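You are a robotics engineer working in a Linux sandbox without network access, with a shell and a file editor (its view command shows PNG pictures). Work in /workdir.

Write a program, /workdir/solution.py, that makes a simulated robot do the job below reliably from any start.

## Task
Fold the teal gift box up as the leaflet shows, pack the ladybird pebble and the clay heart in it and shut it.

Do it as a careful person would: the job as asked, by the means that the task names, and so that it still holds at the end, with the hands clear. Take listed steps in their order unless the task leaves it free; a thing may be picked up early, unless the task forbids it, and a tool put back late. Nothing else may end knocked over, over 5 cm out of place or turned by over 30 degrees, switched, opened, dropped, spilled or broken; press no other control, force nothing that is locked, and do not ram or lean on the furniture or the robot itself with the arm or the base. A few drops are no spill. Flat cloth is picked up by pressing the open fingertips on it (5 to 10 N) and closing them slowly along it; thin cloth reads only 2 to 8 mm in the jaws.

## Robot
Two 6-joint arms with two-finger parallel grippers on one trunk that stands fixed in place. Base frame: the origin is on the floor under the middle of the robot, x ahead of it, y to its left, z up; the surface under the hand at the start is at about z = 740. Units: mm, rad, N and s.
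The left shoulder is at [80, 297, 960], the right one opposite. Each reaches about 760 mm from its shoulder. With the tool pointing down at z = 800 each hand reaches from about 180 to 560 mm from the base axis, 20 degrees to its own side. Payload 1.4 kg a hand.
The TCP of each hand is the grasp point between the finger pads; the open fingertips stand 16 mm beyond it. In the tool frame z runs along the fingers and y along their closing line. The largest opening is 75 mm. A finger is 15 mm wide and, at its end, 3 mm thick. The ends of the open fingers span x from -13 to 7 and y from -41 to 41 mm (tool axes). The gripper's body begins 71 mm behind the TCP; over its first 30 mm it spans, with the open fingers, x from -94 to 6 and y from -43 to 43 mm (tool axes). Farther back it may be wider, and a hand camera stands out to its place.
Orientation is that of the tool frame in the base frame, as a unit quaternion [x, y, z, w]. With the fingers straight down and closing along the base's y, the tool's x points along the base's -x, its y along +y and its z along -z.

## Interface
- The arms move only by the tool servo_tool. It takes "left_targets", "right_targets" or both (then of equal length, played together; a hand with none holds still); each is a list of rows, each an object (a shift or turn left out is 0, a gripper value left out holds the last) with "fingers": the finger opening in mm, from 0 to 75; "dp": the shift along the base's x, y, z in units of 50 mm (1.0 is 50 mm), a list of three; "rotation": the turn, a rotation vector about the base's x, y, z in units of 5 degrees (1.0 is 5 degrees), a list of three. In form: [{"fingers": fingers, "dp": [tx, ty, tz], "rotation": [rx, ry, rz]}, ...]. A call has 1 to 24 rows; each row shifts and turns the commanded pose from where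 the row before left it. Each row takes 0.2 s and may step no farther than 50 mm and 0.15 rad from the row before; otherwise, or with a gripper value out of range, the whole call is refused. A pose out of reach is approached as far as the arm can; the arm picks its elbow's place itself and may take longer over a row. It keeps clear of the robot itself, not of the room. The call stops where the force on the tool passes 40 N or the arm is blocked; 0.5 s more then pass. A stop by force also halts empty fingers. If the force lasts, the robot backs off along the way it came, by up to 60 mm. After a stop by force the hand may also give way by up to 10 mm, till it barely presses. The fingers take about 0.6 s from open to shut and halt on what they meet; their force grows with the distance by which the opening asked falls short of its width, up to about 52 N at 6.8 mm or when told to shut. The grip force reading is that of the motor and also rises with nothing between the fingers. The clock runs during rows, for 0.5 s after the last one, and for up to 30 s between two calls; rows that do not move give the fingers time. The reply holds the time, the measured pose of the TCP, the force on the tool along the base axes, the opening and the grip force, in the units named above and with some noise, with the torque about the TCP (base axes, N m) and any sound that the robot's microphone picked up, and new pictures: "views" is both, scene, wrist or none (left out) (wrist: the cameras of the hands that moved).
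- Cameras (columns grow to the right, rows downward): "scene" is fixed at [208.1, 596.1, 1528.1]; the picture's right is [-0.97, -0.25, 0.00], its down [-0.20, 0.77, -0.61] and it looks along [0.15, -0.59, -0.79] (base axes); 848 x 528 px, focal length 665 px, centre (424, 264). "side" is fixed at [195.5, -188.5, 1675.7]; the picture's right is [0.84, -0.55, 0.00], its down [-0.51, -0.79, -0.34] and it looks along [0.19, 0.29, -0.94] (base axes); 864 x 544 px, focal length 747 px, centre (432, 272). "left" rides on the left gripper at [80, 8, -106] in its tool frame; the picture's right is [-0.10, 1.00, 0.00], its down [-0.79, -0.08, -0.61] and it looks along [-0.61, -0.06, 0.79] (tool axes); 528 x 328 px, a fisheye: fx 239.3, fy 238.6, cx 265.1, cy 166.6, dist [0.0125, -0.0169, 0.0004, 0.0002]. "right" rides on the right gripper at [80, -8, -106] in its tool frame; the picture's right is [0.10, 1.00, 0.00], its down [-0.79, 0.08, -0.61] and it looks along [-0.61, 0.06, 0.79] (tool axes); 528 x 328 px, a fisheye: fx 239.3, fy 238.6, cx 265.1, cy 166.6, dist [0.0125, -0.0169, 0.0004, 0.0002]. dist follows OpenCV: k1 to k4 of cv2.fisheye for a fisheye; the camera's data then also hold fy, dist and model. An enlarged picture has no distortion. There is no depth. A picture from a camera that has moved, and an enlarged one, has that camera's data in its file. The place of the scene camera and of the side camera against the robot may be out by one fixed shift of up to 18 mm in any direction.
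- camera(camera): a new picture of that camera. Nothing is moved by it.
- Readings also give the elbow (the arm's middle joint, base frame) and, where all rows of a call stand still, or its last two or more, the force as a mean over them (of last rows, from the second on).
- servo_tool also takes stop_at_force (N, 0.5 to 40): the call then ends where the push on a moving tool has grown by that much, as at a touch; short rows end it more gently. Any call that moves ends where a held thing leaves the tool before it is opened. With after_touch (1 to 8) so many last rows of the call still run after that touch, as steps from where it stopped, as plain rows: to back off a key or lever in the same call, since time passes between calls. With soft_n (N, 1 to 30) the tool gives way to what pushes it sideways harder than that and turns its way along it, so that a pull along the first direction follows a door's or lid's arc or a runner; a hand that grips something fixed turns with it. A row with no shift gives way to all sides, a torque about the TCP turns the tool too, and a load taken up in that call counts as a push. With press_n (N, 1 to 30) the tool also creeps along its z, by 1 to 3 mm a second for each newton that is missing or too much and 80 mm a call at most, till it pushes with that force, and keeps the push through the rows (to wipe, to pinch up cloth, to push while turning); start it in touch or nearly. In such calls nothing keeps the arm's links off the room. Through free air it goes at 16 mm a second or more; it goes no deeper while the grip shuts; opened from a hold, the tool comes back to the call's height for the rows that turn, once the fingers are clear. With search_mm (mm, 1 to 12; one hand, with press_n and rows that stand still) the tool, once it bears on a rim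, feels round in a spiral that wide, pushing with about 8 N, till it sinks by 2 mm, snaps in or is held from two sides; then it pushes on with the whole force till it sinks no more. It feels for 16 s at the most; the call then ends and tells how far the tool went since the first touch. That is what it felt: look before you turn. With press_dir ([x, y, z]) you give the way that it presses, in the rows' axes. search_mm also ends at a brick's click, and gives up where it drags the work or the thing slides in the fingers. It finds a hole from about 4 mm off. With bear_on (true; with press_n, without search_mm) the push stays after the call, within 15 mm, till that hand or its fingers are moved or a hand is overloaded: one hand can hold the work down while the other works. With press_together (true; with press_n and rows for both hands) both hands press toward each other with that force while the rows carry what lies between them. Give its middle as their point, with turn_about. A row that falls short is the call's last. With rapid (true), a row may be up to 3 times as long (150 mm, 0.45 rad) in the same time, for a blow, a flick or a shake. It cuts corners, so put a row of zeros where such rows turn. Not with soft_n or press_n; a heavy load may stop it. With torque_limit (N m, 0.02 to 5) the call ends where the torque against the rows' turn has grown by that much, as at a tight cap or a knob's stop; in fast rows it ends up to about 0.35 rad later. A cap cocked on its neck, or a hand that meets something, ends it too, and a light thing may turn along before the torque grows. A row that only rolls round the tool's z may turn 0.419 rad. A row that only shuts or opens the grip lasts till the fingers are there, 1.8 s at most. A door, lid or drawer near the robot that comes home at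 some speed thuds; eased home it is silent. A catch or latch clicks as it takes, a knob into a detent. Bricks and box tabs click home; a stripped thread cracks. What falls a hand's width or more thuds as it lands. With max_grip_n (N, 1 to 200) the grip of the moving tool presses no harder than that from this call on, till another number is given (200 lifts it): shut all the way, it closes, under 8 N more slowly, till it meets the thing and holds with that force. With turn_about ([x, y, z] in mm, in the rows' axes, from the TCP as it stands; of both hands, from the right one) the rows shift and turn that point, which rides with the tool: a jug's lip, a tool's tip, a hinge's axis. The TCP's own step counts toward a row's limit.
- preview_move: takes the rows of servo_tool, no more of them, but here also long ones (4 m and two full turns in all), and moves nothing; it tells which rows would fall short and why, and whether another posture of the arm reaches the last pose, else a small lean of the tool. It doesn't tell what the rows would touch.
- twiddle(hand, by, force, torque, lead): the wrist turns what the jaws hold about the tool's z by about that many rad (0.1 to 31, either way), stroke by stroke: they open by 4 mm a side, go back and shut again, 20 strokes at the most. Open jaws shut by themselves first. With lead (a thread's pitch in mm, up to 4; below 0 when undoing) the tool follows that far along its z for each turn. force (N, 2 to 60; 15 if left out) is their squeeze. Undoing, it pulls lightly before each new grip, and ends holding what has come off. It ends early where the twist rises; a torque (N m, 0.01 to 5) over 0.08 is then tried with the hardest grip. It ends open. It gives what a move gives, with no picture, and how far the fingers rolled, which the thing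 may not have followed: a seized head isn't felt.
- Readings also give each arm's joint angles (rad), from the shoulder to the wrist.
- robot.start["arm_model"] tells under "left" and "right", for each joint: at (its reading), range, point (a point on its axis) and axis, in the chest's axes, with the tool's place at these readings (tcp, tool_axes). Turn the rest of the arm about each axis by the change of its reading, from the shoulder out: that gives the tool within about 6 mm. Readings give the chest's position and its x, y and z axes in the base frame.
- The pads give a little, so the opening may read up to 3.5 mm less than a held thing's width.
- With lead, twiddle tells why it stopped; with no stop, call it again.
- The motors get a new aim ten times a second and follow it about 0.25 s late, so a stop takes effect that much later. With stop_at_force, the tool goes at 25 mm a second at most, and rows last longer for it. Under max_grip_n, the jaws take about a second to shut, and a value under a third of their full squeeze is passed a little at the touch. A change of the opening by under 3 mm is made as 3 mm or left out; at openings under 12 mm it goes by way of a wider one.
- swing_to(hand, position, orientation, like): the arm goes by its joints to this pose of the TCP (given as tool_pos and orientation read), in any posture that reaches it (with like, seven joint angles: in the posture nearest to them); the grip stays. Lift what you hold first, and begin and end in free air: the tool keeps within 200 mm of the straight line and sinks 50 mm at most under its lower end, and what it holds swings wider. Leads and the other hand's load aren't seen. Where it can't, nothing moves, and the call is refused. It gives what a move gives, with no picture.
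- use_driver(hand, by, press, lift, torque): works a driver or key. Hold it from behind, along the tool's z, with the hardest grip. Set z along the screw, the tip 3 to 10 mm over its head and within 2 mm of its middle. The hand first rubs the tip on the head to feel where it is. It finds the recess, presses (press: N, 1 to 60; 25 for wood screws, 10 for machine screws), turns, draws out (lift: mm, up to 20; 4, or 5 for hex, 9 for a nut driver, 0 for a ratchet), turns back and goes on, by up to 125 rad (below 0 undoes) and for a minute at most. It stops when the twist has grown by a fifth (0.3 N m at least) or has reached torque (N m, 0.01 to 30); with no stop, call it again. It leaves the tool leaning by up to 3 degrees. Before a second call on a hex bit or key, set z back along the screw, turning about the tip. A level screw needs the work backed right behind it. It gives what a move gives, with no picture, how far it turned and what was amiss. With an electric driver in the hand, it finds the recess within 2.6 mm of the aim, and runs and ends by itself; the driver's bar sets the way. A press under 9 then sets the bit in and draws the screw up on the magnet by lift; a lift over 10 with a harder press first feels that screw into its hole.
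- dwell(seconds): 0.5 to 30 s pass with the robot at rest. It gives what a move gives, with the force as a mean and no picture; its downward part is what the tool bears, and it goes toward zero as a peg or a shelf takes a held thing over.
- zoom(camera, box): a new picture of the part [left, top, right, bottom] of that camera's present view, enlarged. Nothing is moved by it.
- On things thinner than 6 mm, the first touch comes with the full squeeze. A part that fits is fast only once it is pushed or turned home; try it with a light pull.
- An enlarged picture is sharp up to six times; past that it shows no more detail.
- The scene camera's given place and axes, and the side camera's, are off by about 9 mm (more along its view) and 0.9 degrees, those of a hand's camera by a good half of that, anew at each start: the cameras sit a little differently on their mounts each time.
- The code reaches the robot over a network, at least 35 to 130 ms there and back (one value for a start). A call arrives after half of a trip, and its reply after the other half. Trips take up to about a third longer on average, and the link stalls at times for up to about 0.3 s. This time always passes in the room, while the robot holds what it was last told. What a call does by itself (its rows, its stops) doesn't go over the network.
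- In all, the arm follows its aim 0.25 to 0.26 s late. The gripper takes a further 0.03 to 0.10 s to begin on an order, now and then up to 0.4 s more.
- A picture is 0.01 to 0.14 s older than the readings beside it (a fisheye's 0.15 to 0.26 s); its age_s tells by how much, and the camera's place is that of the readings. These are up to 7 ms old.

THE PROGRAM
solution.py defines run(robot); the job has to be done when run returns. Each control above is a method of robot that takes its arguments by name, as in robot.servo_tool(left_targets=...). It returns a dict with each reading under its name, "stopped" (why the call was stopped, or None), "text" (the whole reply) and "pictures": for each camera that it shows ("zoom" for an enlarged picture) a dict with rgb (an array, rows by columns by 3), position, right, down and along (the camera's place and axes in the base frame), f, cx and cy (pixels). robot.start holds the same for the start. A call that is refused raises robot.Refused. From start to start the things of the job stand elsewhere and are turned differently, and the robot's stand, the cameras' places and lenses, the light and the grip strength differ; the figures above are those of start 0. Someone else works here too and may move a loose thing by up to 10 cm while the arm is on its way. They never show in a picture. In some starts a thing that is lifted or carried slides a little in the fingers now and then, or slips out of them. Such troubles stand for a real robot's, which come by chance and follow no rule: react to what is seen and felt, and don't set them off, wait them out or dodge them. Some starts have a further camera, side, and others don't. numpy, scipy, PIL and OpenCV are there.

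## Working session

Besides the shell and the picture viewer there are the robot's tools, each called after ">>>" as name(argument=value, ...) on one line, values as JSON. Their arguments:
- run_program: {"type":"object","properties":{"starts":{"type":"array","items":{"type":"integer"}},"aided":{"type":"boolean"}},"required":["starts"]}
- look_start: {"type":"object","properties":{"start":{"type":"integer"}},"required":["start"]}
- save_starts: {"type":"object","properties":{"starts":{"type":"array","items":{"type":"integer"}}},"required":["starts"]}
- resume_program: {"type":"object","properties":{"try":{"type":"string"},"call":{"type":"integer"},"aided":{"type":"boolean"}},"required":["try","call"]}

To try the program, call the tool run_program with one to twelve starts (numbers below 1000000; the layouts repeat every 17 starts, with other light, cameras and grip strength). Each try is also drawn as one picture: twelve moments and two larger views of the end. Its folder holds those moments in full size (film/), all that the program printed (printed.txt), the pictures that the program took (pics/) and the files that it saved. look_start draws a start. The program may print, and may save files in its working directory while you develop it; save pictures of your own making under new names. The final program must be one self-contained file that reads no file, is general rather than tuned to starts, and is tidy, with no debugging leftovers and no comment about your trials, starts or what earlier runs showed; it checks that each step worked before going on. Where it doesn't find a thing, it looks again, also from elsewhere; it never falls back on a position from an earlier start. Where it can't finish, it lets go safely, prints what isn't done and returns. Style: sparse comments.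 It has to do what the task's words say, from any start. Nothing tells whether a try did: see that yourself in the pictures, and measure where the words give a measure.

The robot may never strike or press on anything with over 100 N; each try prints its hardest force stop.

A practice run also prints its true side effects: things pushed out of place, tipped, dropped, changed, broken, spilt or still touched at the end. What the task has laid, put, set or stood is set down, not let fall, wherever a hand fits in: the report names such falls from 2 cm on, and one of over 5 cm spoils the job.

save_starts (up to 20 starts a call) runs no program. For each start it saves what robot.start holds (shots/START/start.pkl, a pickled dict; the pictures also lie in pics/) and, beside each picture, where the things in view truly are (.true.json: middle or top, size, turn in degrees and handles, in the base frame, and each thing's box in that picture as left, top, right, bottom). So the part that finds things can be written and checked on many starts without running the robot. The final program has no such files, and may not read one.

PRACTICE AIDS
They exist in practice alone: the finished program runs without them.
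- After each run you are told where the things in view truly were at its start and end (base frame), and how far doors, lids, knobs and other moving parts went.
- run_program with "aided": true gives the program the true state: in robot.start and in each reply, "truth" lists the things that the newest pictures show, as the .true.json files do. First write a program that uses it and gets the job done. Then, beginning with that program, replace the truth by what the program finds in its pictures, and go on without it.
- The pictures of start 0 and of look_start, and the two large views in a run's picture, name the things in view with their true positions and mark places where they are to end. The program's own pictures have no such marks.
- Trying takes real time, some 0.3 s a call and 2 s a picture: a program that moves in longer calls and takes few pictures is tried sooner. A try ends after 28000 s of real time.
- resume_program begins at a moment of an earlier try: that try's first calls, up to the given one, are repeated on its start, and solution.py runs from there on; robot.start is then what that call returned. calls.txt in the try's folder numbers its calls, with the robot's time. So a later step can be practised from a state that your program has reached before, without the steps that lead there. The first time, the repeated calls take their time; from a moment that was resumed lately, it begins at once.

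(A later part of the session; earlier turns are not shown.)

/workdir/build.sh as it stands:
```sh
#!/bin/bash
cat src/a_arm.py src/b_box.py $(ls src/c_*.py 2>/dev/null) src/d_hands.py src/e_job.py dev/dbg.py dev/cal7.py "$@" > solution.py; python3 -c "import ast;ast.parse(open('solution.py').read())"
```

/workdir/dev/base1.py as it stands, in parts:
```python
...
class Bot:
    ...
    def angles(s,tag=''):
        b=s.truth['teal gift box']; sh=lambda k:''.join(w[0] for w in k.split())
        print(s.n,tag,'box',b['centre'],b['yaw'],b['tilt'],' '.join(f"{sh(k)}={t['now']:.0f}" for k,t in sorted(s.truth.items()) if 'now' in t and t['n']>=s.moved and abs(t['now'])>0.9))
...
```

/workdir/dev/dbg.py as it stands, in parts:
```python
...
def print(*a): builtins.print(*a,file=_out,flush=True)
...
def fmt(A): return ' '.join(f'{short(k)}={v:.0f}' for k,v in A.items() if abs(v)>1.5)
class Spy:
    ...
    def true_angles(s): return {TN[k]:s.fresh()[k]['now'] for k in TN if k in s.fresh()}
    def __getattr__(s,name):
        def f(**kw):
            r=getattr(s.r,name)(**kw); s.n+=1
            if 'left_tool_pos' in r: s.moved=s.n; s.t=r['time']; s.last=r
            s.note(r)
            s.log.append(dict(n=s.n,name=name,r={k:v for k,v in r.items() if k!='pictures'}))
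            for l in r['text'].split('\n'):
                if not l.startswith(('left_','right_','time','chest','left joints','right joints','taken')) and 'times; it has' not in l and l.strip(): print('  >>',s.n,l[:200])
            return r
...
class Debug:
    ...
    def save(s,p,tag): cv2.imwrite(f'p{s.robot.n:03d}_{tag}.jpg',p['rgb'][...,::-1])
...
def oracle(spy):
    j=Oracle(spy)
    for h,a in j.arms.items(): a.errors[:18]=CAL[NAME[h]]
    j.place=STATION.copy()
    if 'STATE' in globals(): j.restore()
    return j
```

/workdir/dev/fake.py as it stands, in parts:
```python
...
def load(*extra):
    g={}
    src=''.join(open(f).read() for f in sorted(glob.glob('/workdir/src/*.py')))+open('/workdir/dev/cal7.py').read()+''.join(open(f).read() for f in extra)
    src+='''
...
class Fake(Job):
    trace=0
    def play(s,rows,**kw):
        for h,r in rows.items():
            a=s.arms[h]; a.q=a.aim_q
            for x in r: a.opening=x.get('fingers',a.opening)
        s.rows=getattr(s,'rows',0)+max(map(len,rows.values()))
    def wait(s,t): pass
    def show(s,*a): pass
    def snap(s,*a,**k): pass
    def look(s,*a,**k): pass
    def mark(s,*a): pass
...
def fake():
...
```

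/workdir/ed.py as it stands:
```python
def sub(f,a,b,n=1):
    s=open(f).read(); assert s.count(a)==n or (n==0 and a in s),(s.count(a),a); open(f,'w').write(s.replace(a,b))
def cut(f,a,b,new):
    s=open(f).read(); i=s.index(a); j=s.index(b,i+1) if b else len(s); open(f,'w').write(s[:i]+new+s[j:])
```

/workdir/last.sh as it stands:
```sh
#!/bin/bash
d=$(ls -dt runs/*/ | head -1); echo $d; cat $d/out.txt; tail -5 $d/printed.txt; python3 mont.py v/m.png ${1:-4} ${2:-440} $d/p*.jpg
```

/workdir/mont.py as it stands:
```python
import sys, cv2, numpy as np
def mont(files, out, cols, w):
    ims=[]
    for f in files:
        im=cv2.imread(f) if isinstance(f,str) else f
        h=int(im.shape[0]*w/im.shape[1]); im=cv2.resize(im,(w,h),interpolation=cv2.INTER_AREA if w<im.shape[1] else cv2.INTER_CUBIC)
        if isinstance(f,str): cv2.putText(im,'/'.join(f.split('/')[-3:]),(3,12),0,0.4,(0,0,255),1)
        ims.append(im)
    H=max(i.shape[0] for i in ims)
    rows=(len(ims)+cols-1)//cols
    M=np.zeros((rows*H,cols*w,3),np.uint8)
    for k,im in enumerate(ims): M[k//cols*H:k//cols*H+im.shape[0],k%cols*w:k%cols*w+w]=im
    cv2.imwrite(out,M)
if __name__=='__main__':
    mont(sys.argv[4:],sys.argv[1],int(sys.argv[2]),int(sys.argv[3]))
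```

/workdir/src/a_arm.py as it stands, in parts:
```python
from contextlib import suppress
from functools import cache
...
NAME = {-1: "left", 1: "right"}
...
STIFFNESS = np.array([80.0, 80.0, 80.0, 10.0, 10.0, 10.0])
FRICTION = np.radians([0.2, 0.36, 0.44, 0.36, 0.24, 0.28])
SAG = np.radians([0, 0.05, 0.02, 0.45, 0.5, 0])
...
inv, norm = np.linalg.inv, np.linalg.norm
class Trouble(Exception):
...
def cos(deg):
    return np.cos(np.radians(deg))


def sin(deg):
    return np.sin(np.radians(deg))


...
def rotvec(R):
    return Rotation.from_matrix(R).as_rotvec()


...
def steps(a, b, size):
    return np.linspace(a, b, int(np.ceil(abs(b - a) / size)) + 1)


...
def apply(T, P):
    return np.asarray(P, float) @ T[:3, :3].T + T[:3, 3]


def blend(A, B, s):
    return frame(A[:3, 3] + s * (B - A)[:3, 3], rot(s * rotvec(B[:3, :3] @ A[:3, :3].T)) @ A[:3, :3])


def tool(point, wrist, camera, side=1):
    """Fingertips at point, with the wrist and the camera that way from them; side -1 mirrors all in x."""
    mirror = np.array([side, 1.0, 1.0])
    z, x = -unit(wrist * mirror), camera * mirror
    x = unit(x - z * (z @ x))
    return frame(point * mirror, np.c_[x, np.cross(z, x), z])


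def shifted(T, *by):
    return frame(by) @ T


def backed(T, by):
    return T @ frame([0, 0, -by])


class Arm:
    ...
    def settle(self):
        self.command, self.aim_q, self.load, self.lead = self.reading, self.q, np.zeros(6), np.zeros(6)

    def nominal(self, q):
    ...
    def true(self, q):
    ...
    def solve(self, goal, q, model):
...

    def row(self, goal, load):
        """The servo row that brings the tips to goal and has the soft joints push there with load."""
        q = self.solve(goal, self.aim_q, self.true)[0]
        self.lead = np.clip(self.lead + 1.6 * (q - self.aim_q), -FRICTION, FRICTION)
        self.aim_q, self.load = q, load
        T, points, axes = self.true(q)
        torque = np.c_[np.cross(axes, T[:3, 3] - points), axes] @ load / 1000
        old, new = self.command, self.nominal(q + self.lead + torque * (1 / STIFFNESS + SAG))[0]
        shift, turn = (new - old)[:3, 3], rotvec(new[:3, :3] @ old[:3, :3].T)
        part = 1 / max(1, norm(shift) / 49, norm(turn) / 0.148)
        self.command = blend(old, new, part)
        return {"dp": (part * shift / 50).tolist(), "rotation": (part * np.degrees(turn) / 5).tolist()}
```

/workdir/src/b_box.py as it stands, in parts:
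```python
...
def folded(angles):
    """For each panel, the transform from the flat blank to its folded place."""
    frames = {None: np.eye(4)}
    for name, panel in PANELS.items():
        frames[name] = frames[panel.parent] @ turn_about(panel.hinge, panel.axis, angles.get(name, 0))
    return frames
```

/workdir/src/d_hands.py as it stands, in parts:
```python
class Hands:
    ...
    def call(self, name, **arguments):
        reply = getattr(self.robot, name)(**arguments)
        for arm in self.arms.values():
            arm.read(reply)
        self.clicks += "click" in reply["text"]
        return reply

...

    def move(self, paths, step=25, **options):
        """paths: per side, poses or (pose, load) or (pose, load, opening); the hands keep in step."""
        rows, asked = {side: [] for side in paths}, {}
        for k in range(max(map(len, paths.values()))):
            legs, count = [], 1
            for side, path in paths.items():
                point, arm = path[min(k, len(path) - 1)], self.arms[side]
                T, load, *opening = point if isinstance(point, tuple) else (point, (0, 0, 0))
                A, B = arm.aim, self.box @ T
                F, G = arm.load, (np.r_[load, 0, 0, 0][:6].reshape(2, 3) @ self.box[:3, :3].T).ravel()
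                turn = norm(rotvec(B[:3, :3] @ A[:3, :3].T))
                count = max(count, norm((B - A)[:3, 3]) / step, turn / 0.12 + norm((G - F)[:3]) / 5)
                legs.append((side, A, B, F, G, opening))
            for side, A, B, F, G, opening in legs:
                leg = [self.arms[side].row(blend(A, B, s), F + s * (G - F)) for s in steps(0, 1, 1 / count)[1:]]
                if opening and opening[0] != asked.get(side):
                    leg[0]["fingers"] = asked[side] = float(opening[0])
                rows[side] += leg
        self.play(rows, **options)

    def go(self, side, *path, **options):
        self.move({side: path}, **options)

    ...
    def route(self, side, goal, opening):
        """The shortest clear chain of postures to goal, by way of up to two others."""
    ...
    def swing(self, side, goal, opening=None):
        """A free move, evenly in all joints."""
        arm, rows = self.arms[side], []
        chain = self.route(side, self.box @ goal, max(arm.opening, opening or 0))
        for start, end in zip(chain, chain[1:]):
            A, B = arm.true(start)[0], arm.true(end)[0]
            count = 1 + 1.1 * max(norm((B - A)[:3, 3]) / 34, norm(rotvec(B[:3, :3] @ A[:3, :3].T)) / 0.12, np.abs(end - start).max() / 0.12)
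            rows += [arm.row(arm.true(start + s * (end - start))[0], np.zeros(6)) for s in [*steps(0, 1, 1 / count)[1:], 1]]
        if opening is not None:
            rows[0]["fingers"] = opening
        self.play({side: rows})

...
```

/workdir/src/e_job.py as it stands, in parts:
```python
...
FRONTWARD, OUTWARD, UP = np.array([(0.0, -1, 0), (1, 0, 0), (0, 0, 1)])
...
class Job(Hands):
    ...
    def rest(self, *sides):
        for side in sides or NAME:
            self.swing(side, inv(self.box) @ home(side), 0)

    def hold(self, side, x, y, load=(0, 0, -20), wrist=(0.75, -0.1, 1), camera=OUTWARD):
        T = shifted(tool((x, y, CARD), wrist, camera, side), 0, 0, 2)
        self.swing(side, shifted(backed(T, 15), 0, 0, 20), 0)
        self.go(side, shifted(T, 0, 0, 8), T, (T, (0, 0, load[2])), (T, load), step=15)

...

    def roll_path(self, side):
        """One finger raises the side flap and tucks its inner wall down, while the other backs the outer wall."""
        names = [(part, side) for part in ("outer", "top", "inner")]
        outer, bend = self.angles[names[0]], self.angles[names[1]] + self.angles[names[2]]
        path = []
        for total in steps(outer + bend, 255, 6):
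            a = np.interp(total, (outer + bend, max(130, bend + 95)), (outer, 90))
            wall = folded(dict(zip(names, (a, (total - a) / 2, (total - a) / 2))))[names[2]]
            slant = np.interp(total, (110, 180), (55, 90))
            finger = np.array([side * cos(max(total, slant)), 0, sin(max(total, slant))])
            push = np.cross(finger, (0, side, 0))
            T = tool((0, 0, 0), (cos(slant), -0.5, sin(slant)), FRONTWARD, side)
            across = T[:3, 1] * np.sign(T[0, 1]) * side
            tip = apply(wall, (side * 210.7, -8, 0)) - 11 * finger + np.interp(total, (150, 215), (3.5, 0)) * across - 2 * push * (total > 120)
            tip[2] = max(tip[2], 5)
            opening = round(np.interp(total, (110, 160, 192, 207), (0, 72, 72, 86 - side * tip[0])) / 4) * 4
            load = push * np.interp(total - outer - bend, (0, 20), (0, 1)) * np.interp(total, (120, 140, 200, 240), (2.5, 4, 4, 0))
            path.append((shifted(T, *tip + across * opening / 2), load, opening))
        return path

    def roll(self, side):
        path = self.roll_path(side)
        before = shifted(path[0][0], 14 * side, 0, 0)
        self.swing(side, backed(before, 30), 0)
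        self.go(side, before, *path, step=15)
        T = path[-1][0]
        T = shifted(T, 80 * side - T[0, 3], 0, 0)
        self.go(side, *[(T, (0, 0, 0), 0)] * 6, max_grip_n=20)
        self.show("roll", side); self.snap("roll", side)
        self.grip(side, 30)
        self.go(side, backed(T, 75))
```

>>> resume_program(try="049_start7", call=225, aided=true)

```text
start 7: the program ran to its end; ended at 390 s after 17 calls; force stops 0; side effects: gift box right side is still touched; gift box right inner is still touched; picture: runs/050_start7/film.png
truly, at the start (base frame, mm): teal gift box middle [364.0, -8.0, 741.0], turned -98.0 degrees; ladybird pebble middle [286.0, 249.0, 751.0], turned -126.0 degrees; teal gift box inside top [368.0, -8.0, 743.0], turned -98.0 degrees; clay heart middle [290.0, -398.0, 748.0], turned -104.0 degrees; teal gift box right inner wall middle [340.0, -187.0, 741.0], turned to -0.0 degrees (shut 90.0, open 0.0); teal gift box right wall top middle [345.0, -154.0, 741.0], turned to -0.0 degrees (shut 90.0, open 0.0); teal gift box right outer wall middle [349.0, -121.0, 741.0], turned to -0.0 degrees (shut 90.0, open 0.0); teal gift box right back ear middle [428.0, -118.0, 741.0], turned to 0.0 degrees (shut 90.0, open 0.0); teal gift box right lid wing middle [507.0, -122.0, 741.0], turned to 0.0 degrees (shut 90.0, open 0.0); teal gift box right front ear middle [273.0, -98.0, 741.0], turned to -0.0 degrees (shut 90.0, open 0.0); teal gift box left front ear middle [300.0, 103.0, 741.0], turned to -0.0 degrees (shut 90.0, open 0.0); teal gift box front wall middle [286.0, 3.0, 741.0], turned to 0.0 degrees (shut 90.0, open 0.0); teal gift box back wall middle [443.0, -18.0, 741.0], turned to -0.0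 degrees (shut 90.0, open 0.0); teal gift box left outer wall middle [379.0, 105.0, 741.0], turned to -0.0 degrees (shut 90.0, open 0.0); teal gift box left wall top middle [384.0, 139.0, 741.0], turned to -0.0 degrees (shut 90.0, open 0.0); teal gift box lid middle [520.0, -28.0, 741.0], turned to -0.0 degrees (shut 90.0, open 0.0)
truly, at the end (base frame, mm): teal gift box middle [403.0, 0.0, 741.0], turned -91.0 degrees; ladybird pebble middle [286.0, 249.0, 751.0], turned -126.0 degrees; teal gift box inside top [407.0, 0.0, 743.0], turned -91.0 degrees; clay heart middle [290.0, -398.0, 748.0], turned -104.0 degrees; teal gift box right inner wall middle [402.0, -69.0, 781.0], turned to 127.4 degrees (shut 90.0, open 0.0); teal gift box right outer wall middle [402.0, -83.0, 772.0], turned to 90.0 degrees (shut 90.0, open 0.0); teal gift box right wall top middle [402.0, -82.0, 806.0], turned to 30.6 degrees (shut 90.0, open 0.0); teal gift box right front ear middle [356.0, -80.0, 777.0], turned to 89.5 degrees (shut 90.0, open 0.0); teal gift box right back ear middle [447.0, -81.0, 777.0], turned to 89.6 degrees (shut 90.0, open 0.0); teal gift box left back ear middle [449.0, 77.0, 777.0], turned to 95.7 degrees (shut 90.0, open 0.0); teal gift box left outer wall middle [404.0, 114.0, 742.0], turned to 0.0 degrees (shut 90.0, open 0.0); teal gift box front wall middle [338.0, 0.0, 767.0], turned to 57.6 degrees (shut 90.0, open 0.0); teal gift box back wall middle [467.0, -1.0, 768.0], turned to 59.7 degrees (shut 90.0, open 0.0); teal gift box left front ear middle [339.0, 102.0, 766.0], turned to -1.3 degrees (shut 90.0, open 0.0); teal gift box left wall top middle [404.0, 148.0, 742.0], turned to 0.6 degrees (shut 90.0, open 0.0); teal gift box right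 lid wing middle [505.0, -95.0, 835.0], turned to 1.3 degrees (shut 90.0, open 0.0)
truly, parts that move: teal gift box right inner wall turns from 90 (shut) to 0 (open) degrees: -0 at the start, -0 to 132.1 on the way, 127.4 at the end; teal gift box right wall top turns from 90 (shut) to 0 (open) degrees: -0 at the start, -0 to 30.6 on the way, 30.6 at the end; teal gift box right outer wall turns from 90 (shut) to 0 (open) degrees: -0 at the start, -0 to 98.5 on the way, 90 at the end; teal gift box right back ear turns from 90 (shut) to 0 (open) degrees: 0 at the start, -0.6 to 164.8 on the way, 89.6 at the end; teal gift box right lid wing turns from 90 (shut) to 0 (open) degrees: 0 at the start, 0 to 1.4 on the way, 1.3 at the end; teal gift box right front ear turns from 90 (shut) to 0 (open) degrees: -0 at the start, -0 to 165.1 on the way, 89.5 at the end; teal gift box left front ear turns from 90 (shut) to 0 (open) degrees: -0 at the start, -5.5 to 1.2 on the way, -1.3 at the end; teal gift box front wall turns from 90 (shut) to 0 (open) degrees: 0 at the start, 0 to 89.4 on the way, 57.6 at the end
```

```bash
cd /workdir && ./last.sh 6 280 | cut -c1-180
```

```text
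runs/050_start7/
   229 3 [203.  -9.  19.] e [ 1. -1. -2.] [-0.  0. -0.] F [ 2.  4. -4.] o 0.0 g 40.3 [402.0, 1.0, 741.0] -91.0 front=56 back=59 beL=96 feR=96 beR=96 tR=3 iR=24
   230 6 [182.  -8.  57.] e [-6.  0.  4.] [0. 2. 1.] F [ 1.  2. -3.] o 0.0 g 40.6 [402.0, 1.0, 741.0] -91.0 front=56 back=59 beL=96 feR=96 beR=96 oR=12 tR=9 iR=35
   231 9 [161.  -8.  84.] e [-6.  0.  4.] [0. 2. 1.] F [ 2. -1. -3.] o 0.0 g 40.5 [402.0, 1.0, 741.0] -91.0 front=56 back=59 beL=96 feR=96 beR=96 oR=28 tR=10 iR=35
   232 12 [135.  -8. 102.] e [-7.  0.  3.] [1. 2. 1.] F [ 1.  1. -2.] o 0.0 g 41.1 [402.0, 1.0, 741.0] -91.0 front=56 back=59 beL=96 feR=96 beR=96 oR=45 tR=10 iR=35
   233 15 [107. -10. 111.] e [-6. -2.  2.] [0. 1. 1.] F [ 2. -1. -2.] o 0.0 g 41.3 [402.0, 1.0, 741.0] -91.0 front=56 back=59 beL=96 feR=96 beR=96 oR=61 tR=10 iR=35
   234 18 [ 77. -11. 113.] e [-6. -3.  3.] [-0.  1.  1.] F [ 2. -2.  2.] o 4.0 g 0.0 [402.0, 1.0, 741.0] -91.0 front=56 back=59 beL=96 feR=96 beR=96 oR=78 tR=9 iR=33
   235 21 [ 60. -11. 102.] e [-9. -3.  2.] [-0.  2.  1.] F [ 4. -2.  3.] o 31.8 g 0.3 [402.0, 1.0, 741.0] -91.0 front=56 back=59 beL=96 feR=96 beR=96 oR=93 tR=8 iR=33
   236 24 [ 61. -13.  88.] e [-9. -5. -0.] [-1.  2.  1.] F [ 4. -4.  3.] o 55.8 g 0.1 [402.0, 1.0, 741.0] -91.0 front=56 back=59 beL=96 feR=101 beR=102 oR=96 tR=12 iR=41
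   237 27 [ 63. -13.  75.] e [-7. -5. -3.] [-1.  2.  1.] F [ 1. -1.  1.] o 71.7 g 0.4 [402.0, 1.0, 741.0] -91.0 front=57 back=59 beL=96 feR=105 beR=106 oR=98 tR=14 iR=56
   238 30 [ 69. -14.  62.] e [ 2. -6. -5.] [-2. -0. -0.] F [ 4. -3.  1.] o 71.5 g 0.4 [402.0, 1.0, 741.0] -91.0 front=57 back=59 beL=96 feR=96 beR=96 oR=93 tR=13 iR=87
   239 33 [ 70. -14.  47.] e [ 9. -6. -4.] [-1. -2. -0.] F [1. 2. 3.] o 60.0 g 0.5 [402.0, 1.0, 741.0] -91.0 front=57 back=59 beL=96 feR=101 beR=96 oR=93 tR=11 iR=110
   240 36 [ 70. -12.  36.] e [ 9. -4. -1.] [-1. -2. -1.] F [ 1. -0.  4.] o 47.8 g 0.2 [402.0, 1.0, 741.0] -91.0 front=57 back=60 beL=96 feR=87 beR=87 oR=86 tR=10 iR=125
   241 39 [67. -8. 28.] e [ 0. -0.  2.] [ 0. -0. -0.] F [ 0. -2.  3.] o 40.0 g 0.1 [402.0, 1.0, 741.0] -91.0 front=58 back=60 beL=96 feR=89 beR=89 oR=89 tR=9 iR=132
  >> 242 stopped in row 3 (right hand): the held thing left the tool; the commanded pose is now the measured one
TROUBLE a move was cut short (stopped in row 3 (right hand): the held thing left the tool; the commanded pose is now the measured one)
```

View /workdir/v/m.png

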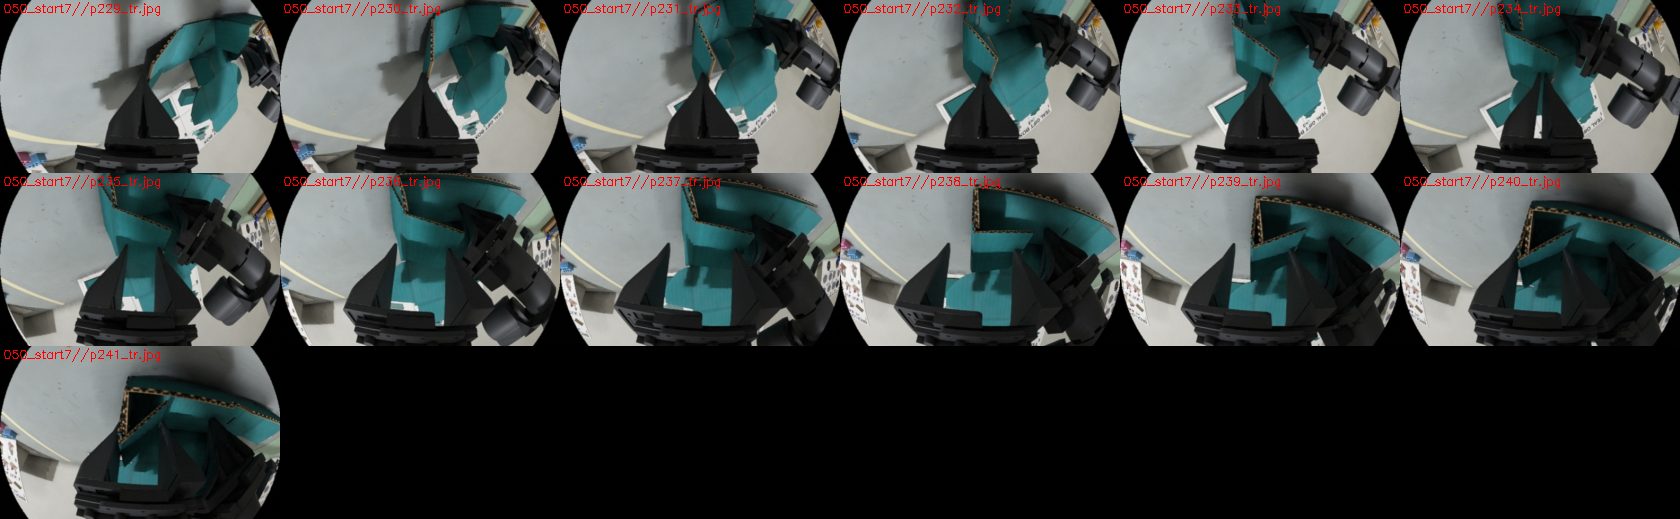

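```bash
cd /workdir && python3 - <<'E'
from ed import *
cut('src/a_arm.py','    def row(',None,'''    def target(self, goal, load):
        """The command that brings the tips to goal and has the soft joints push there with load."""
        q = self.solve(goal, self.aim_q, self.true)[0]
        self.lead = np.clip(self.lead + 1.6 * (q - self.aim_q), -FRICTION, FRICTION)
        self.aim_q, self.load = q, load
        T, points, axes = self.true(q)
        torque = np.c_[np.cross(axes, T[:3, 3] - points), axes] @ load / 1000
        return self.nominal(q + self.lead + torque * (1 / STIFFNESS + SAG))[0]

    def row(self, target, opening):
        old, new = self.command, self.command if target is None else target
        shift, turn = (new - old)[:3, 3], rotvec(new[:3, :3] @ old[:3, :3].T)
        part = 1 / max(1, norm(shift) / 49, norm(turn) / 0.148)
        self.command = blend(old, new, part)
        row = {"dp": (part * shift / 50).tolist(), "rotation": (part * np.degrees(turn) / 5).tolist()}
        return row if opening is None else dict(row, fingers=float(opening))
''')
cut('src/d_hands.py','    def play(','    def move(','''    def play(self, targets, carrying=False, **options):
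        """targets: per side, equally many pairs of command and opening."""
        done = 0
        while done < len(next(iter(targets.values()))):
            rows = {NAME[side] + "_targets": [self.arms[side].row(*t) for t in pairs[done:done + 24]] for side, pairs in targets.items()}
            reply = self.call("servo_tool", **rows, **options)
            why = reply["stopped"] or "out of reach" * ("out of reach" in reply["text"])
            slip = re.search(r"row (\\d+).*left the tool", reply["text"])
            done += int(slip[1]) if slip else 24
            for side in targets if why else ():
                self.arms[side].command = self.arms[side].reading
                if carrying or not slip:
                    self.arms[side].settle()
            if why and (carrying or not slip):
                raise Trouble(f"a move was cut short ({why})")

''')
sub('src/d_hands.py','''        rows, asked = {side: [] for side in paths}, {}
''','''        targets = {side: [] for side in paths}
''')
cut('src/d_hands.py','''                legs.append((side, A, B, F, G, opening))''','    def go(','''                legs.append((side, A, B, F, G, opening[0] if opening else None))
            for side, A, B, F, G, opening in legs:
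                targets[side] += [(self.arms[side].target(blend(A, B, s), F + s * (G - F)), opening) for s in steps(0, 1, 1 / count)[1:]]
        self.play(targets, **options)

''')
cut('src/d_hands.py','        arm, rows = self.arms[side], []','    def wait(','''        arm, targets = self.arms[side], []
        chain = self.route(side, self.box @ goal, max(arm.opening, opening or 0))
        for start, end in zip(chain, chain[1:]):
            A, B = arm.true(start)[0], arm.true(end)[0]
            count = 1 + 1.1 * max(norm((B - A)[:3, 3]) / 34, norm(rotvec(B[:3, :3] @ A[:3, :3].T)) / 0.12, np.abs(end - start).max() / 0.12)
            targets += [(arm.target(arm.true(start + s * (end - start))[0], np.zeros(6)), opening) for s in [*steps(0, 1, 1 / count)[1:], 1]]
        self.play({side: targets})

    def grip(self, side, opening, force=200):
        self.play({side: [(None, opening)] * 4}, max_grip_n=force)

''')
sub('src/a_arm.py','from contextlib','import re\nfrom contextlib')
sub('dev/fake.py',"for x in r: a.opening=x.get('fingers',a.opening)","for x in r: a.opening=a.opening if x[1] is None else x[1]")
sub('src/e_job.py','''        self.show("roll", side); self.snap("roll", side)
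''','''        self.show("roll", side); self.snap("roll", side)
        self.go(side, *[(T, (0, 0, 0), 0)] * 4, max_grip_n=200)
        self.show("roll", side); self.snap("roll", side)
''')
E
cat > dev/x2.py <<'E'
def main(spy):
    j=oracle(spy); j.hold(-1,38,-8,(3,0,-20),(.6,-.15,1))
    j.roll(1); j.rest(1); j.look(); j.mark('roll')
E
./build.sh runs/049_start7/mark_ears.txt dev/x2.py
```

```text
(no output)
```

>>> resume_program(try="049_start7", call=225, aided=true)

```text
start 7: the program ran to its end; ended at 391 s after 17 calls; force stops 0; side effects: gift box is still touched; picture: runs/051_start7/film.png
truly, at the start (base frame, mm): teal gift box middle [364.0, -8.0, 741.0], turned -98.0 degrees; ladybird pebble middle [286.0, 249.0, 751.0], turned -126.0 degrees; teal gift box inside top [368.0, -8.0, 743.0], turned -98.0 degrees; clay heart middle [290.0, -398.0, 748.0], turned -104.0 degrees; teal gift box right inner wall middle [340.0, -187.0, 741.0], turned to -0.0 degrees (shut 90.0, open 0.0); teal gift box right wall top middle [345.0, -154.0, 741.0], turned to -0.0 degrees (shut 90.0, open 0.0); teal gift box right outer wall middle [349.0, -121.0, 741.0], turned to -0.0 degrees (shut 90.0, open 0.0); teal gift box right back ear middle [428.0, -118.0, 741.0], turned to 0.0 degrees (shut 90.0, open 0.0); teal gift box right lid wing middle [507.0, -122.0, 741.0], turned to 0.0 degrees (shut 90.0, open 0.0); teal gift box right front ear middle [273.0, -98.0, 741.0], turned to -0.0 degrees (shut 90.0, open 0.0); teal gift box left front ear middle [300.0, 103.0, 741.0], turned to -0.0 degrees (shut 90.0, open 0.0); teal gift box front wall middle [286.0, 3.0, 741.0], turned to 0.0 degrees (shut 90.0, open 0.0); teal gift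 box back wall middle [443.0, -18.0, 741.0], turned to -0.0 degrees (shut 90.0, open 0.0); teal gift box left outer wall middle [379.0, 105.0, 741.0], turned to -0.0 degrees (shut 90.0, open 0.0); teal gift box left wall top middle [384.0, 139.0, 741.0], turned to -0.0 degrees (shut 90.0, open 0.0); teal gift box lid middle [520.0, -28.0, 741.0], turned to -0.0 degrees (shut 90.0, open 0.0)
truly, at the end (base frame, mm): teal gift box middle [402.0, 1.0, 741.0], turned -91.0 degrees; ladybird pebble middle [286.0, 249.0, 751.0], turned -126.0 degrees; teal gift box inside top [406.0, 1.0, 743.0], turned -91.0 degrees; clay heart middle [290.0, -398.0, 748.0], turned -104.0 degrees; teal gift box left back ear middle [448.0, 78.0, 777.0], turned to 95.7 degrees (shut 90.0, open 0.0); teal gift box left outer wall middle [403.0, 115.0, 742.0], turned to 0.0 degrees (shut 90.0, open 0.0); teal gift box front wall middle [337.0, 2.0, 767.0], turned to 57.2 degrees (shut 90.0, open 0.0); teal gift box left front ear middle [338.0, 103.0, 766.0], turned to -1.3 degrees (shut 90.0, open 0.0); teal gift box back wall middle [467.0, 0.0, 768.0], turned to 59.7 degrees (shut 90.0, open 0.0); teal gift box left wall top middle [404.0, 149.0, 742.0], turned to 0.6 degrees (shut 90.0, open 0.0); teal gift box left inner wall middle [404.0, 180.0, 751.0], turned to 18.6 degrees (shut 90.0, open 0.0); teal gift box right front ear middle [355.0, -80.0, 777.0], turned to 85.5 degrees (shut 90.0, open 0.0); teal gift box right back ear middle [447.0, -81.0, 777.0], turned to 85.8 degrees (shut 90.0, open 0.0); teal gift box lid middle [506.0, 0.0, 835.0], turned to 0.2 degrees (shut 90.0, open 0.0); teal gift box left lid wing middle [507.0, 94.0, 835.0], turned to 0.0 degrees (shut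 90.0, open 0.0); teal gift box right outer wall middle [401.0, -102.0, 765.0], turned to 49.8 degrees (shut 90.0, open 0.0)
truly, parts that move: teal gift box right inner wall turns from 90 (shut) to 0 (open) degrees: -0 at the start, -0 to 127.3 on the way, 76.1 at the end; teal gift box right wall top turns from 90 (shut) to 0 (open) degrees: -0 at the start, -0 to 56.8 on the way, 27.6 at the end; teal gift box right outer wall turns from 90 (shut) to 0 (open) degrees: -0 at the start, -0 to 94.7 on the way, 49.8 at the end; teal gift box right back ear turns from 90 (shut) to 0 (open) degrees: 0 at the start, 0 to 98.7 on the way, 85.8 at the end; teal gift box right lid wing turns from 90 (shut) to 0 (open) degrees: 0 at the start, 0 to 1.3 on the way, 1.3 at the end; teal gift box right front ear turns from 90 (shut) to 0 (open) degrees: -0 at the start, -0 to 98.1 on the way, 85.5 at the end; teal gift box left front ear turns from 90 (shut) to 0 (open) degrees: -0 at the start, -1.3 to -0 on the way, -1.3 at the end; teal gift box front wall turns from 90 (shut) to 0 (open) degrees: 0 at the start, 0 to 57.2 on the way, 57.2 at the end
```

```bash
cd /workdir && ./last.sh 3 520 | cut -c1-180
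```

```text
runs/051_start7/
231 roll R p [78.5 -6.4 22.5] err [-1.5  1.6  5. ] F [-2.4  2.6  2. ] o 14.2 g 11.3 q [ 39.  30. 117.   8. 108.  32.]
232 t=383 roll [402.0, 1.0, 741.0] -91.0 0 front=57 back=60 beL=96 feR=90 beR=90 oR=90 tR=47 iR=125
233 roll R p [81.9 -6.2 21.8] err [1.9 1.8 4.3] F [-0.5  0.1  1.2] o 8.2 g 53.3 q [ 39.  30. 118.   8. 109.  31.]
234 t=384 roll [402.0, 1.0, 741.0] -91.0 0 front=57 back=60 beL=96 feR=90 beR=90 oR=90 tR=57 iR=123
242 t=391 look [402.0, 1.0, 741.0] -91.0 0 front=57 back=60 beL=96 iL=19 feR=86 beR=86 oR=50
MARK roll 242
```

```bash
cd /workdir
python3 - <<'E'
from ed import *
cut('src/e_job.py','    def roll(self',None,'''    def roll(self, side):
        path = self.roll_path(side)
        before = shifted(path[0][0], 14 * side, 0, 0)
        self.swing(side, backed(before, 30), 0)
        self.go(side, before, *path, step=15)
        self.mark("prepinch")
''')
E
cat > dev/x2.py <<'E'
def main(spy):
    j=oracle(spy); j.hold(-1,38,-8,(3,0,-20),(.6,-.15,1))
    j.roll(1); side=1
    at=lambda z:tool((80,-8,z),(0,-.5,1),FRONTWARD,side)
    def tr(): j.show('r',1); print(fmt(spy.true_angles())); j.save(spy.last['pictures']['right'],'t')
    j.go(side,(at(22),(0,0,0),24),(at(34),(0,0,0),20),views='wrist'); tr()
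    j.go(side,*[(at(34),(0,0,0),0)]*6,max_grip_n=14,views='wrist'); tr()
    for z,F in ((33,12),(31,20),(27,24),(22,26),(17,26)):
        j.go(side,*[(at(z),(0,0,-F),0)]*2,views='wrist'); tr()
    j.go(side,(at(22),(0,0,0)),(at(22),(0,0,0),30),backed(at(22),70))
    j.rest(1); j.look(); j.mark('roll')
E
./build.sh runs/049_start7/mark_ears.txt dev/x2.py
```

```text
(no output)
```

>>> resume_program(try="049_start7", call=225, aided=true)

```text
start 7: the program ran to its end; ended at 397 s after 19 calls; force stops 0; side effects: none; picture: runs/052_start7/film.png
truly, at the start (base frame, mm): teal gift box middle [364.0, -8.0, 741.0], turned -98.0 degrees; ladybird pebble middle [286.0, 249.0, 751.0], turned -126.0 degrees; teal gift box inside top [368.0, -8.0, 743.0], turned -98.0 degrees; clay heart middle [290.0, -398.0, 748.0], turned -104.0 degrees; teal gift box right inner wall middle [340.0, -187.0, 741.0], turned to -0.0 degrees (shut 90.0, open 0.0); teal gift box right wall top middle [345.0, -154.0, 741.0], turned to -0.0 degrees (shut 90.0, open 0.0); teal gift box right outer wall middle [349.0, -121.0, 741.0], turned to -0.0 degrees (shut 90.0, open 0.0); teal gift box right back ear middle [428.0, -118.0, 741.0], turned to 0.0 degrees (shut 90.0, open 0.0); teal gift box right lid wing middle [507.0, -122.0, 741.0], turned to 0.0 degrees (shut 90.0, open 0.0); teal gift box right front ear middle [273.0, -98.0, 741.0], turned to -0.0 degrees (shut 90.0, open 0.0); teal gift box left front ear middle [300.0, 103.0, 741.0], turned to -0.0 degrees (shut 90.0, open 0.0); teal gift box front wall middle [286.0, 3.0, 741.0], turned to 0.0 degrees (shut 90.0, open 0.0); teal gift box back wall middle [443.0, -18.0, 741.0], turned to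 -0.0 degrees (shut 90.0, open 0.0); teal gift box left outer wall middle [379.0, 105.0, 741.0], turned to -0.0 degrees (shut 90.0, open 0.0); teal gift box left wall top middle [384.0, 139.0, 741.0], turned to -0.0 degrees (shut 90.0, open 0.0); teal gift box lid middle [520.0, -28.0, 741.0], turned to -0.0 degrees (shut 90.0, open 0.0)
truly, at the end (base frame, mm): teal gift box middle [392.0, -5.0, 741.0], turned -94.0 degrees; ladybird pebble middle [286.0, 249.0, 751.0], turned -126.0 degrees; teal gift box inside top [396.0, -5.0, 743.0], turned -94.0 degrees; clay heart middle [290.0, -398.0, 748.0], turned -104.0 degrees; teal gift box left back ear middle [442.0, 69.0, 777.0], turned to 95.6 degrees (shut 90.0, open 0.0); teal gift box left outer wall middle [400.0, 109.0, 742.0], turned to 0.7 degrees (shut 90.0, open 0.0); teal gift box left front ear middle [334.0, 100.0, 766.0], turned to -1.3 degrees (shut 90.0, open 0.0); teal gift box front wall middle [327.0, -1.0, 767.0], turned to 57.3 degrees (shut 90.0, open 0.0); teal gift box back wall middle [456.0, -10.0, 768.0], turned to 60.9 degrees (shut 90.0, open 0.0); teal gift box left wall top middle [402.0, 142.0, 742.0], turned to 0.6 degrees (shut 90.0, open 0.0); teal gift box left inner wall middle [405.0, 173.0, 753.0], turned to 18.6 degrees (shut 90.0, open 0.0); teal gift box left lid wing middle [500.0, 82.0, 836.0], turned to 0.0 degrees (shut 90.0, open 0.0); teal gift box lid middle [494.0, -12.0, 836.0], turned to 0.0 degrees (shut 90.0, open 0.0); teal gift box right front ear middle [340.0, -83.0, 777.0], turned to 87.0 degrees (shut 90.0, open 0.0); teal gift box right back ear middle [431.0, -89.0, 777.0], turned to 87.0 degrees (shut 90.0, open 0.0); teal gift box right outer wall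 middle [385.0, -108.0, 765.0], turned to 49.9 degrees (shut 90.0, open 0.0)
truly, parts that move: teal gift box right inner wall turns from 90 (shut) to 0 (open) degrees: -0 at the start, -0 to 127.3 on the way, 73.4 at the end; teal gift box right wall top turns from 90 (shut) to 0 (open) degrees: -0 at the start, -0 to 60.5 on the way, 33.3 at the end; teal gift box right outer wall turns from 90 (shut) to 0 (open) degrees: -0 at the start, -0 to 94.5 on the way, 49.9 at the end; teal gift box right back ear turns from 90 (shut) to 0 (open) degrees: 0 at the start, 0 to 98.3 on the way, 87 at the end; teal gift box right lid wing turns from 90 (shut) to 0 (open) degrees: 0 at the start, 0 to 1.3 on the way, 1.3 at the end; teal gift box right front ear turns from 90 (shut) to 0 (open) degrees: -0 at the start, -0 to 97.7 on the way, 87 at the end; teal gift box left front ear turns from 90 (shut) to 0 (open) degrees: -0 at the start, -1.3 to -0 on the way, -1.3 at the end; teal gift box front wall turns from 90 (shut) to 0 (open) degrees: 0 at the start, 0 to 57.3 on the way, 57.3 at the end
```

```bash
cd /workdir && ./last.sh 4 400 | cut -c1-180
```

```text
runs/052_start7/
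  >> 230 stopped in row 19 (right hand): the held thing left the tool; the commanded pose is now the measured one
MARK prepinch 230
231 r R p [78.  -7.1 28.7] err [-2.   0.9 -5.3] F [-0.1 -0.  -5. ] o 19.4 g 5.4 q [ 39.  29. 116.  11. 108.  32.]
front=57 back=60 beL=96 feR=90 beR=90 oR=90 tR=38 iR=126
232 r R p [80.7 -7.5 28.6] err [ 0.7  0.5 -5.4] F [-1.3  1.7  0.2] o 13.4 g 8.8 q [ 39.  29. 116.  11. 108.  32.]
front=57 back=60 beL=96 feR=90 beR=90 oR=90 tR=48 iR=124
233 r R p [ 83.5 -16.1  21.8] err [  3.5  -8.1 -11.2] F [0.3 0.8 6.4] o 8.3 g 28.9 q [ 39.  30. 117.  12. 107.  32.]
front=57 back=60 beL=96 feR=90 beR=90 oR=90 tR=58 iR=121
234 r R p [ 83.4 -18.6  19.9] err [  3.4 -10.6 -11.1] F [-0.9  1.4 18.2] o 8.3 g 29.5 q [ 39.  30. 117.  12. 107.  32.]
front=57 back=60 beL=96 feR=90 beR=90 oR=90 tR=59 iR=121
235 r R p [ 85.7 -20.9  17.4] err [  5.7 -12.9  -9.6] F [-1.1 -0.4 22.8] o 8.3 g 28.9 q [ 39.  30. 117.  12. 107.  32.]
front=57 back=60 beL=96 feR=90 beR=90 oR=90 tR=60 iR=120
236 r R p [ 86.  -23.4  13.3] err [  6.  -15.4  -8.7] F [-1.3 -0.  27.2] o 8.5 g 29.6 q [ 39.  31. 117.  12. 107.  32.]
front=57 back=60 beL=96 feR=90 beR=90 oR=90 tR=60 iR=119
237 r R p [ 86.1 -23.3  12.8] err [  6.1 -15.3  -4.2] F [-0.1 -1.9 29.4] o 8.5 g 29.4 q [ 39.  31. 117.  12. 107.  32.]
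front=57 back=60 beL=96 feR=90 beR=90 oR=90 tR=60 iR=119
244 t=397 look [392.0, -5.0, 741.0] -94.0 0 front=57 back=61 beL=96 iL=19 feR=87 beR=87 oR=50
MARK roll 244
```

```bash
cd /workdir && python3 - <<'E'
import pickle
for l in pickle.load(open('runs/052_start7/log.pkl','rb'))[:7]:
    r=l['r']; print(l['n'],r.get('left_wrist_force'),r.get('left_tool_pos'),r.get('stopped'))
from ed import *
cut('src/d_hands.py','            for side in targets if why else ():','    def move(','''            if why and (carrying or not slip):
                for arm in self.arms.values():
                    if reply["stopped"] or arm.name + "_targets" in rows:
                        arm.settle()
                raise Trouble(f"a move was cut short ({why})")
            for side, arm in self.arms.items() if slip else ():
                pairs = targets.get(side, [(arm.command, None)] * count)
                targets[side], arm.command = pairs + pairs[-1:] * 2, arm.reading

''')
sub('src/d_hands.py','while done < len(next(iter(targets.values()))):','while done < (count := max(map(len, targets.values()))):')
cut('src/e_job.py','    def roll_path(',None,'''    def roll_path(self, side):
        """One finger raises the side flap and tucks its inner wall down, while the other backs the outer wall."""
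        names = [(part, side) for part in ("outer", "top", "inner")]
        outer, top, inner = (self.angles[name] for name in names)
        # the three angles, the tip's distance from the edge, the finger's slant, its force, the opening
        keys = [(outer, top, inner, 11, 55, 0, 0), (outer + 10, top + 8, inner + 10, 11, 55, 2.5, 0), (40, 10, inner + 10, 11, 55, 2.5, 0),
                (88, 8, inner + 8, 45, 60, 3, 0), (98, 20, inner + 20, 45, 70, 9, 0), (96, 45, inner + 15, 45, 80, 8, 0), (92, 75, inner + 12, 44, 90, 7, 40),
                (90, 80, inner + 12, 18, 90, 4, 70), (90, 90, 35, 12, 90, 3.5, 56), (90, 90, 55, 11, 90, 1, 40), (90, 90, 72, 11, 90, 0, 24)]
        path = []
        for A, B in zip(np.array(keys), keys[1:]):
            for key in A + np.outer(steps(0, 1, 1 / max(np.abs(B - A)[:4].sum() / 6, 1))[bool(path):], B - A):
                bite, slant, force, opening = key[3:]
                total, wall = key[:3].sum(), folded(dict(zip(names, key)))[names[2]]
                finger = np.array([side * cos(max(total, slant)), 0, sin(max(total, slant))])
                push = np.cross(finger, (0, side, 0))
                T = tool((0, 0, 0), (cos(slant), -0.5, sin(slant)), FRONTWARD, side)
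                across = T[:3, 1] * np.sign(T[0, 1]) * side
                tip = apply(wall, (side * 210.7, -6, 0)) - bite * finger + np.interp(total, (150, 215), (3.5, 0)) * across - 2 * push * (total > 120)
                tip[2] = max(tip[2], 5)
                path.append((shifted(T, *tip + across * opening / 2), push * force, round(opening / 4) * 4))
        return path

    def roll(self, side):
        path = self.roll_path(side)
        before = shifted(path[0][0], 14 * side, 0, 0)
        self.swing(side, backed(before, 30), 0)
        self.go(side, before, *path, step=15)
        T = tool((80, -6, 22), (0, -0.5, 1), FRONTWARD, side)
        self.go(side, *[(T, (0, 0, 0), 0)] * 5)
        self.show("roll", side); self.snap("roll", side)
        self.grip(side, 30)
        self.go(side, backed(T, 75))
''')
E
cat > dev/x2.py <<'E'
def main(spy):
    j=oracle(spy); j.hold(-1,38,-8,(3,0,-20),(.6,-.15,1))
    j.trace=4; j.roll(1); j.trace=0; j.rest(1); j.look(); j.mark('roll')
E
./build.sh runs/049_start7/mark_ears.txt dev/x2.py
```

```text
226 [-0.4, 0.8, 1.1] [389.5, 53.4, 792.7] None
227 [1.0, 3.3, 21.1] [386.1, 49.8, 755.9] None
228 [0.4, 3.7, 21.3] [386.3, 49.8, 756.1] None
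229 [0.5, 3.1, 21.6] [386.4, 49.8, 756.1] None
230 [0.0, 0.3, 1.6] [391.5, 47.2, 760.4] stopped in row 19 (right hand): the held thing left the tool; the commanded pose is now the measured one
231 [-1.4, 0.3, 1.8] [391.0, 47.1, 760.5] None
232 [-0.5, 1.5, 1.9] [391.0, 47.0, 760.6] None
```

>>> resume_program(try="049_start7", call=225, aided=true)

```text
start 7: the program ran to its end; ended at 402 s after 29 calls; force stops 0; side effects: gift box is still touched; gift box right inner is still touched; picture: runs/053_start7/film.png
truly, at the start (base frame, mm): teal gift box middle [364.0, -8.0, 741.0], turned -98.0 degrees; ladybird pebble middle [286.0, 249.0, 751.0], turned -126.0 degrees; teal gift box inside top [368.0, -8.0, 743.0], turned -98.0 degrees; clay heart middle [290.0, -398.0, 748.0], turned -104.0 degrees; teal gift box right inner wall middle [340.0, -187.0, 741.0], turned to -0.0 degrees (shut 90.0, open 0.0); teal gift box right wall top middle [345.0, -154.0, 741.0], turned to -0.0 degrees (shut 90.0, open 0.0); teal gift box right outer wall middle [349.0, -121.0, 741.0], turned to -0.0 degrees (shut 90.0, open 0.0); teal gift box right back ear middle [428.0, -118.0, 741.0], turned to 0.0 degrees (shut 90.0, open 0.0); teal gift box right lid wing middle [507.0, -122.0, 741.0], turned to 0.0 degrees (shut 90.0, open 0.0); teal gift box right front ear middle [273.0, -98.0, 741.0], turned to -0.0 degrees (shut 90.0, open 0.0); teal gift box left front ear middle [300.0, 103.0, 741.0], turned to -0.0 degrees (shut 90.0, open 0.0); teal gift box front wall middle [286.0, 3.0, 741.0], turned to 0.0 degrees (shut 90.0, open 0.0); teal gift box back wall middle [443.0, -18.0, 741.0], turned to -0.0 degrees (shut 90.0, open 0.0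); teal gift box left outer wall middle [379.0, 105.0, 741.0], turned to -0.0 degrees (shut 90.0, open 0.0); teal gift box left wall top middle [384.0, 139.0, 741.0], turned to -0.0 degrees (shut 90.0, open 0.0); teal gift box lid middle [520.0, -28.0, 741.0], turned to -0.0 degrees (shut 90.0, open 0.0)
truly, at the end (base frame, mm): teal gift box middle [411.0, -83.0, 786.0], turned -82.0 degrees; ladybird pebble middle [286.0, 249.0, 751.0], turned -126.0 degrees; teal gift box inside top [415.0, -82.0, 787.0], turned -82.0 degrees; clay heart middle [290.0, -398.0, 748.0], turned -104.0 degrees; teal gift box left outer wall middle [397.0, 25.0, 753.0], turned to 3.2 degrees (shut 90.0, open 0.0); teal gift box right inner wall middle [434.0, -219.0, 889.0], turned to 5.0 degrees (shut 90.0, open 0.0); teal gift box left back ear middle [448.0, 7.0, 793.0], turned to 95.3 degrees (shut 90.0, open 0.0); teal gift box right wall top middle [430.0, -203.0, 860.0], turned to 8.5 degrees (shut 90.0, open 0.0); teal gift box left front ear middle [335.0, 14.0, 784.0], turned to -0.8 degrees (shut 90.0, open 0.0); teal gift box left wall top middle [393.0, 58.0, 745.0], turned to 11.5 degrees (shut 90.0, open 0.0); teal gift box right outer wall middle [426.0, -181.0, 835.0], turned to 30.3 degrees (shut 90.0, open 0.0); teal gift box right front ear middle [376.0, -150.0, 848.0], turned to 95.6 degrees (shut 90.0, open 0.0); teal gift box front wall middle [348.0, -82.0, 816.0], turned to 57.6 degrees (shut 90.0, open 0.0); teal gift box back wall middle [476.0, -67.0, 806.0], turned to 59.9 degrees (shut 90.0, open 0.0); teal gift box left inner wall middle [390.0, 90.0, 753.0], turned to 18.6 degrees (shut 90.0, open 0.0); teal gift box right back ear middle [467.0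, -141.0, 841.0], turned to 92.2 degrees (shut 90.0, open 0.0)
truly, parts that move: teal gift box right inner wall turns from 90 (shut) to 0 (open) degrees: -0 at the start, -0 to 49.1 on the way, 5 at the end; teal gift box right wall top turns from 90 (shut) to 0 (open) degrees: -0 at the start, -0.6 to 69.7 on the way, 8.5 at the end; teal gift box right outer wall turns from 90 (shut) to 0 (open) degrees: -0 at the start, -0 to 103.2 on the way, 30.3 at the end; teal gift box right back ear turns from 90 (shut) to 0 (open) degrees: 0 at the start, 0 to 120.9 on the way, 92.2 at the end; teal gift box right lid wing turns from 90 (shut) to 0 (open) degrees: 0 at the start, 0 to 1.3 on the way, 1.3 at the end; teal gift box right front ear turns from 90 (shut) to 0 (open) degrees: -0 at the start, -0 to 116.6 on the way, 95.6 at the end; teal gift box left front ear turns from 90 (shut) to 0 (open) degrees: -0 at the start, -1.3 to -0 on the way, -0.8 at the end; teal gift box front wall turns from 90 (shut) to 0 (open) degrees: 0 at the start, 0 to 58.8 on the way, 57.6 at the end
```

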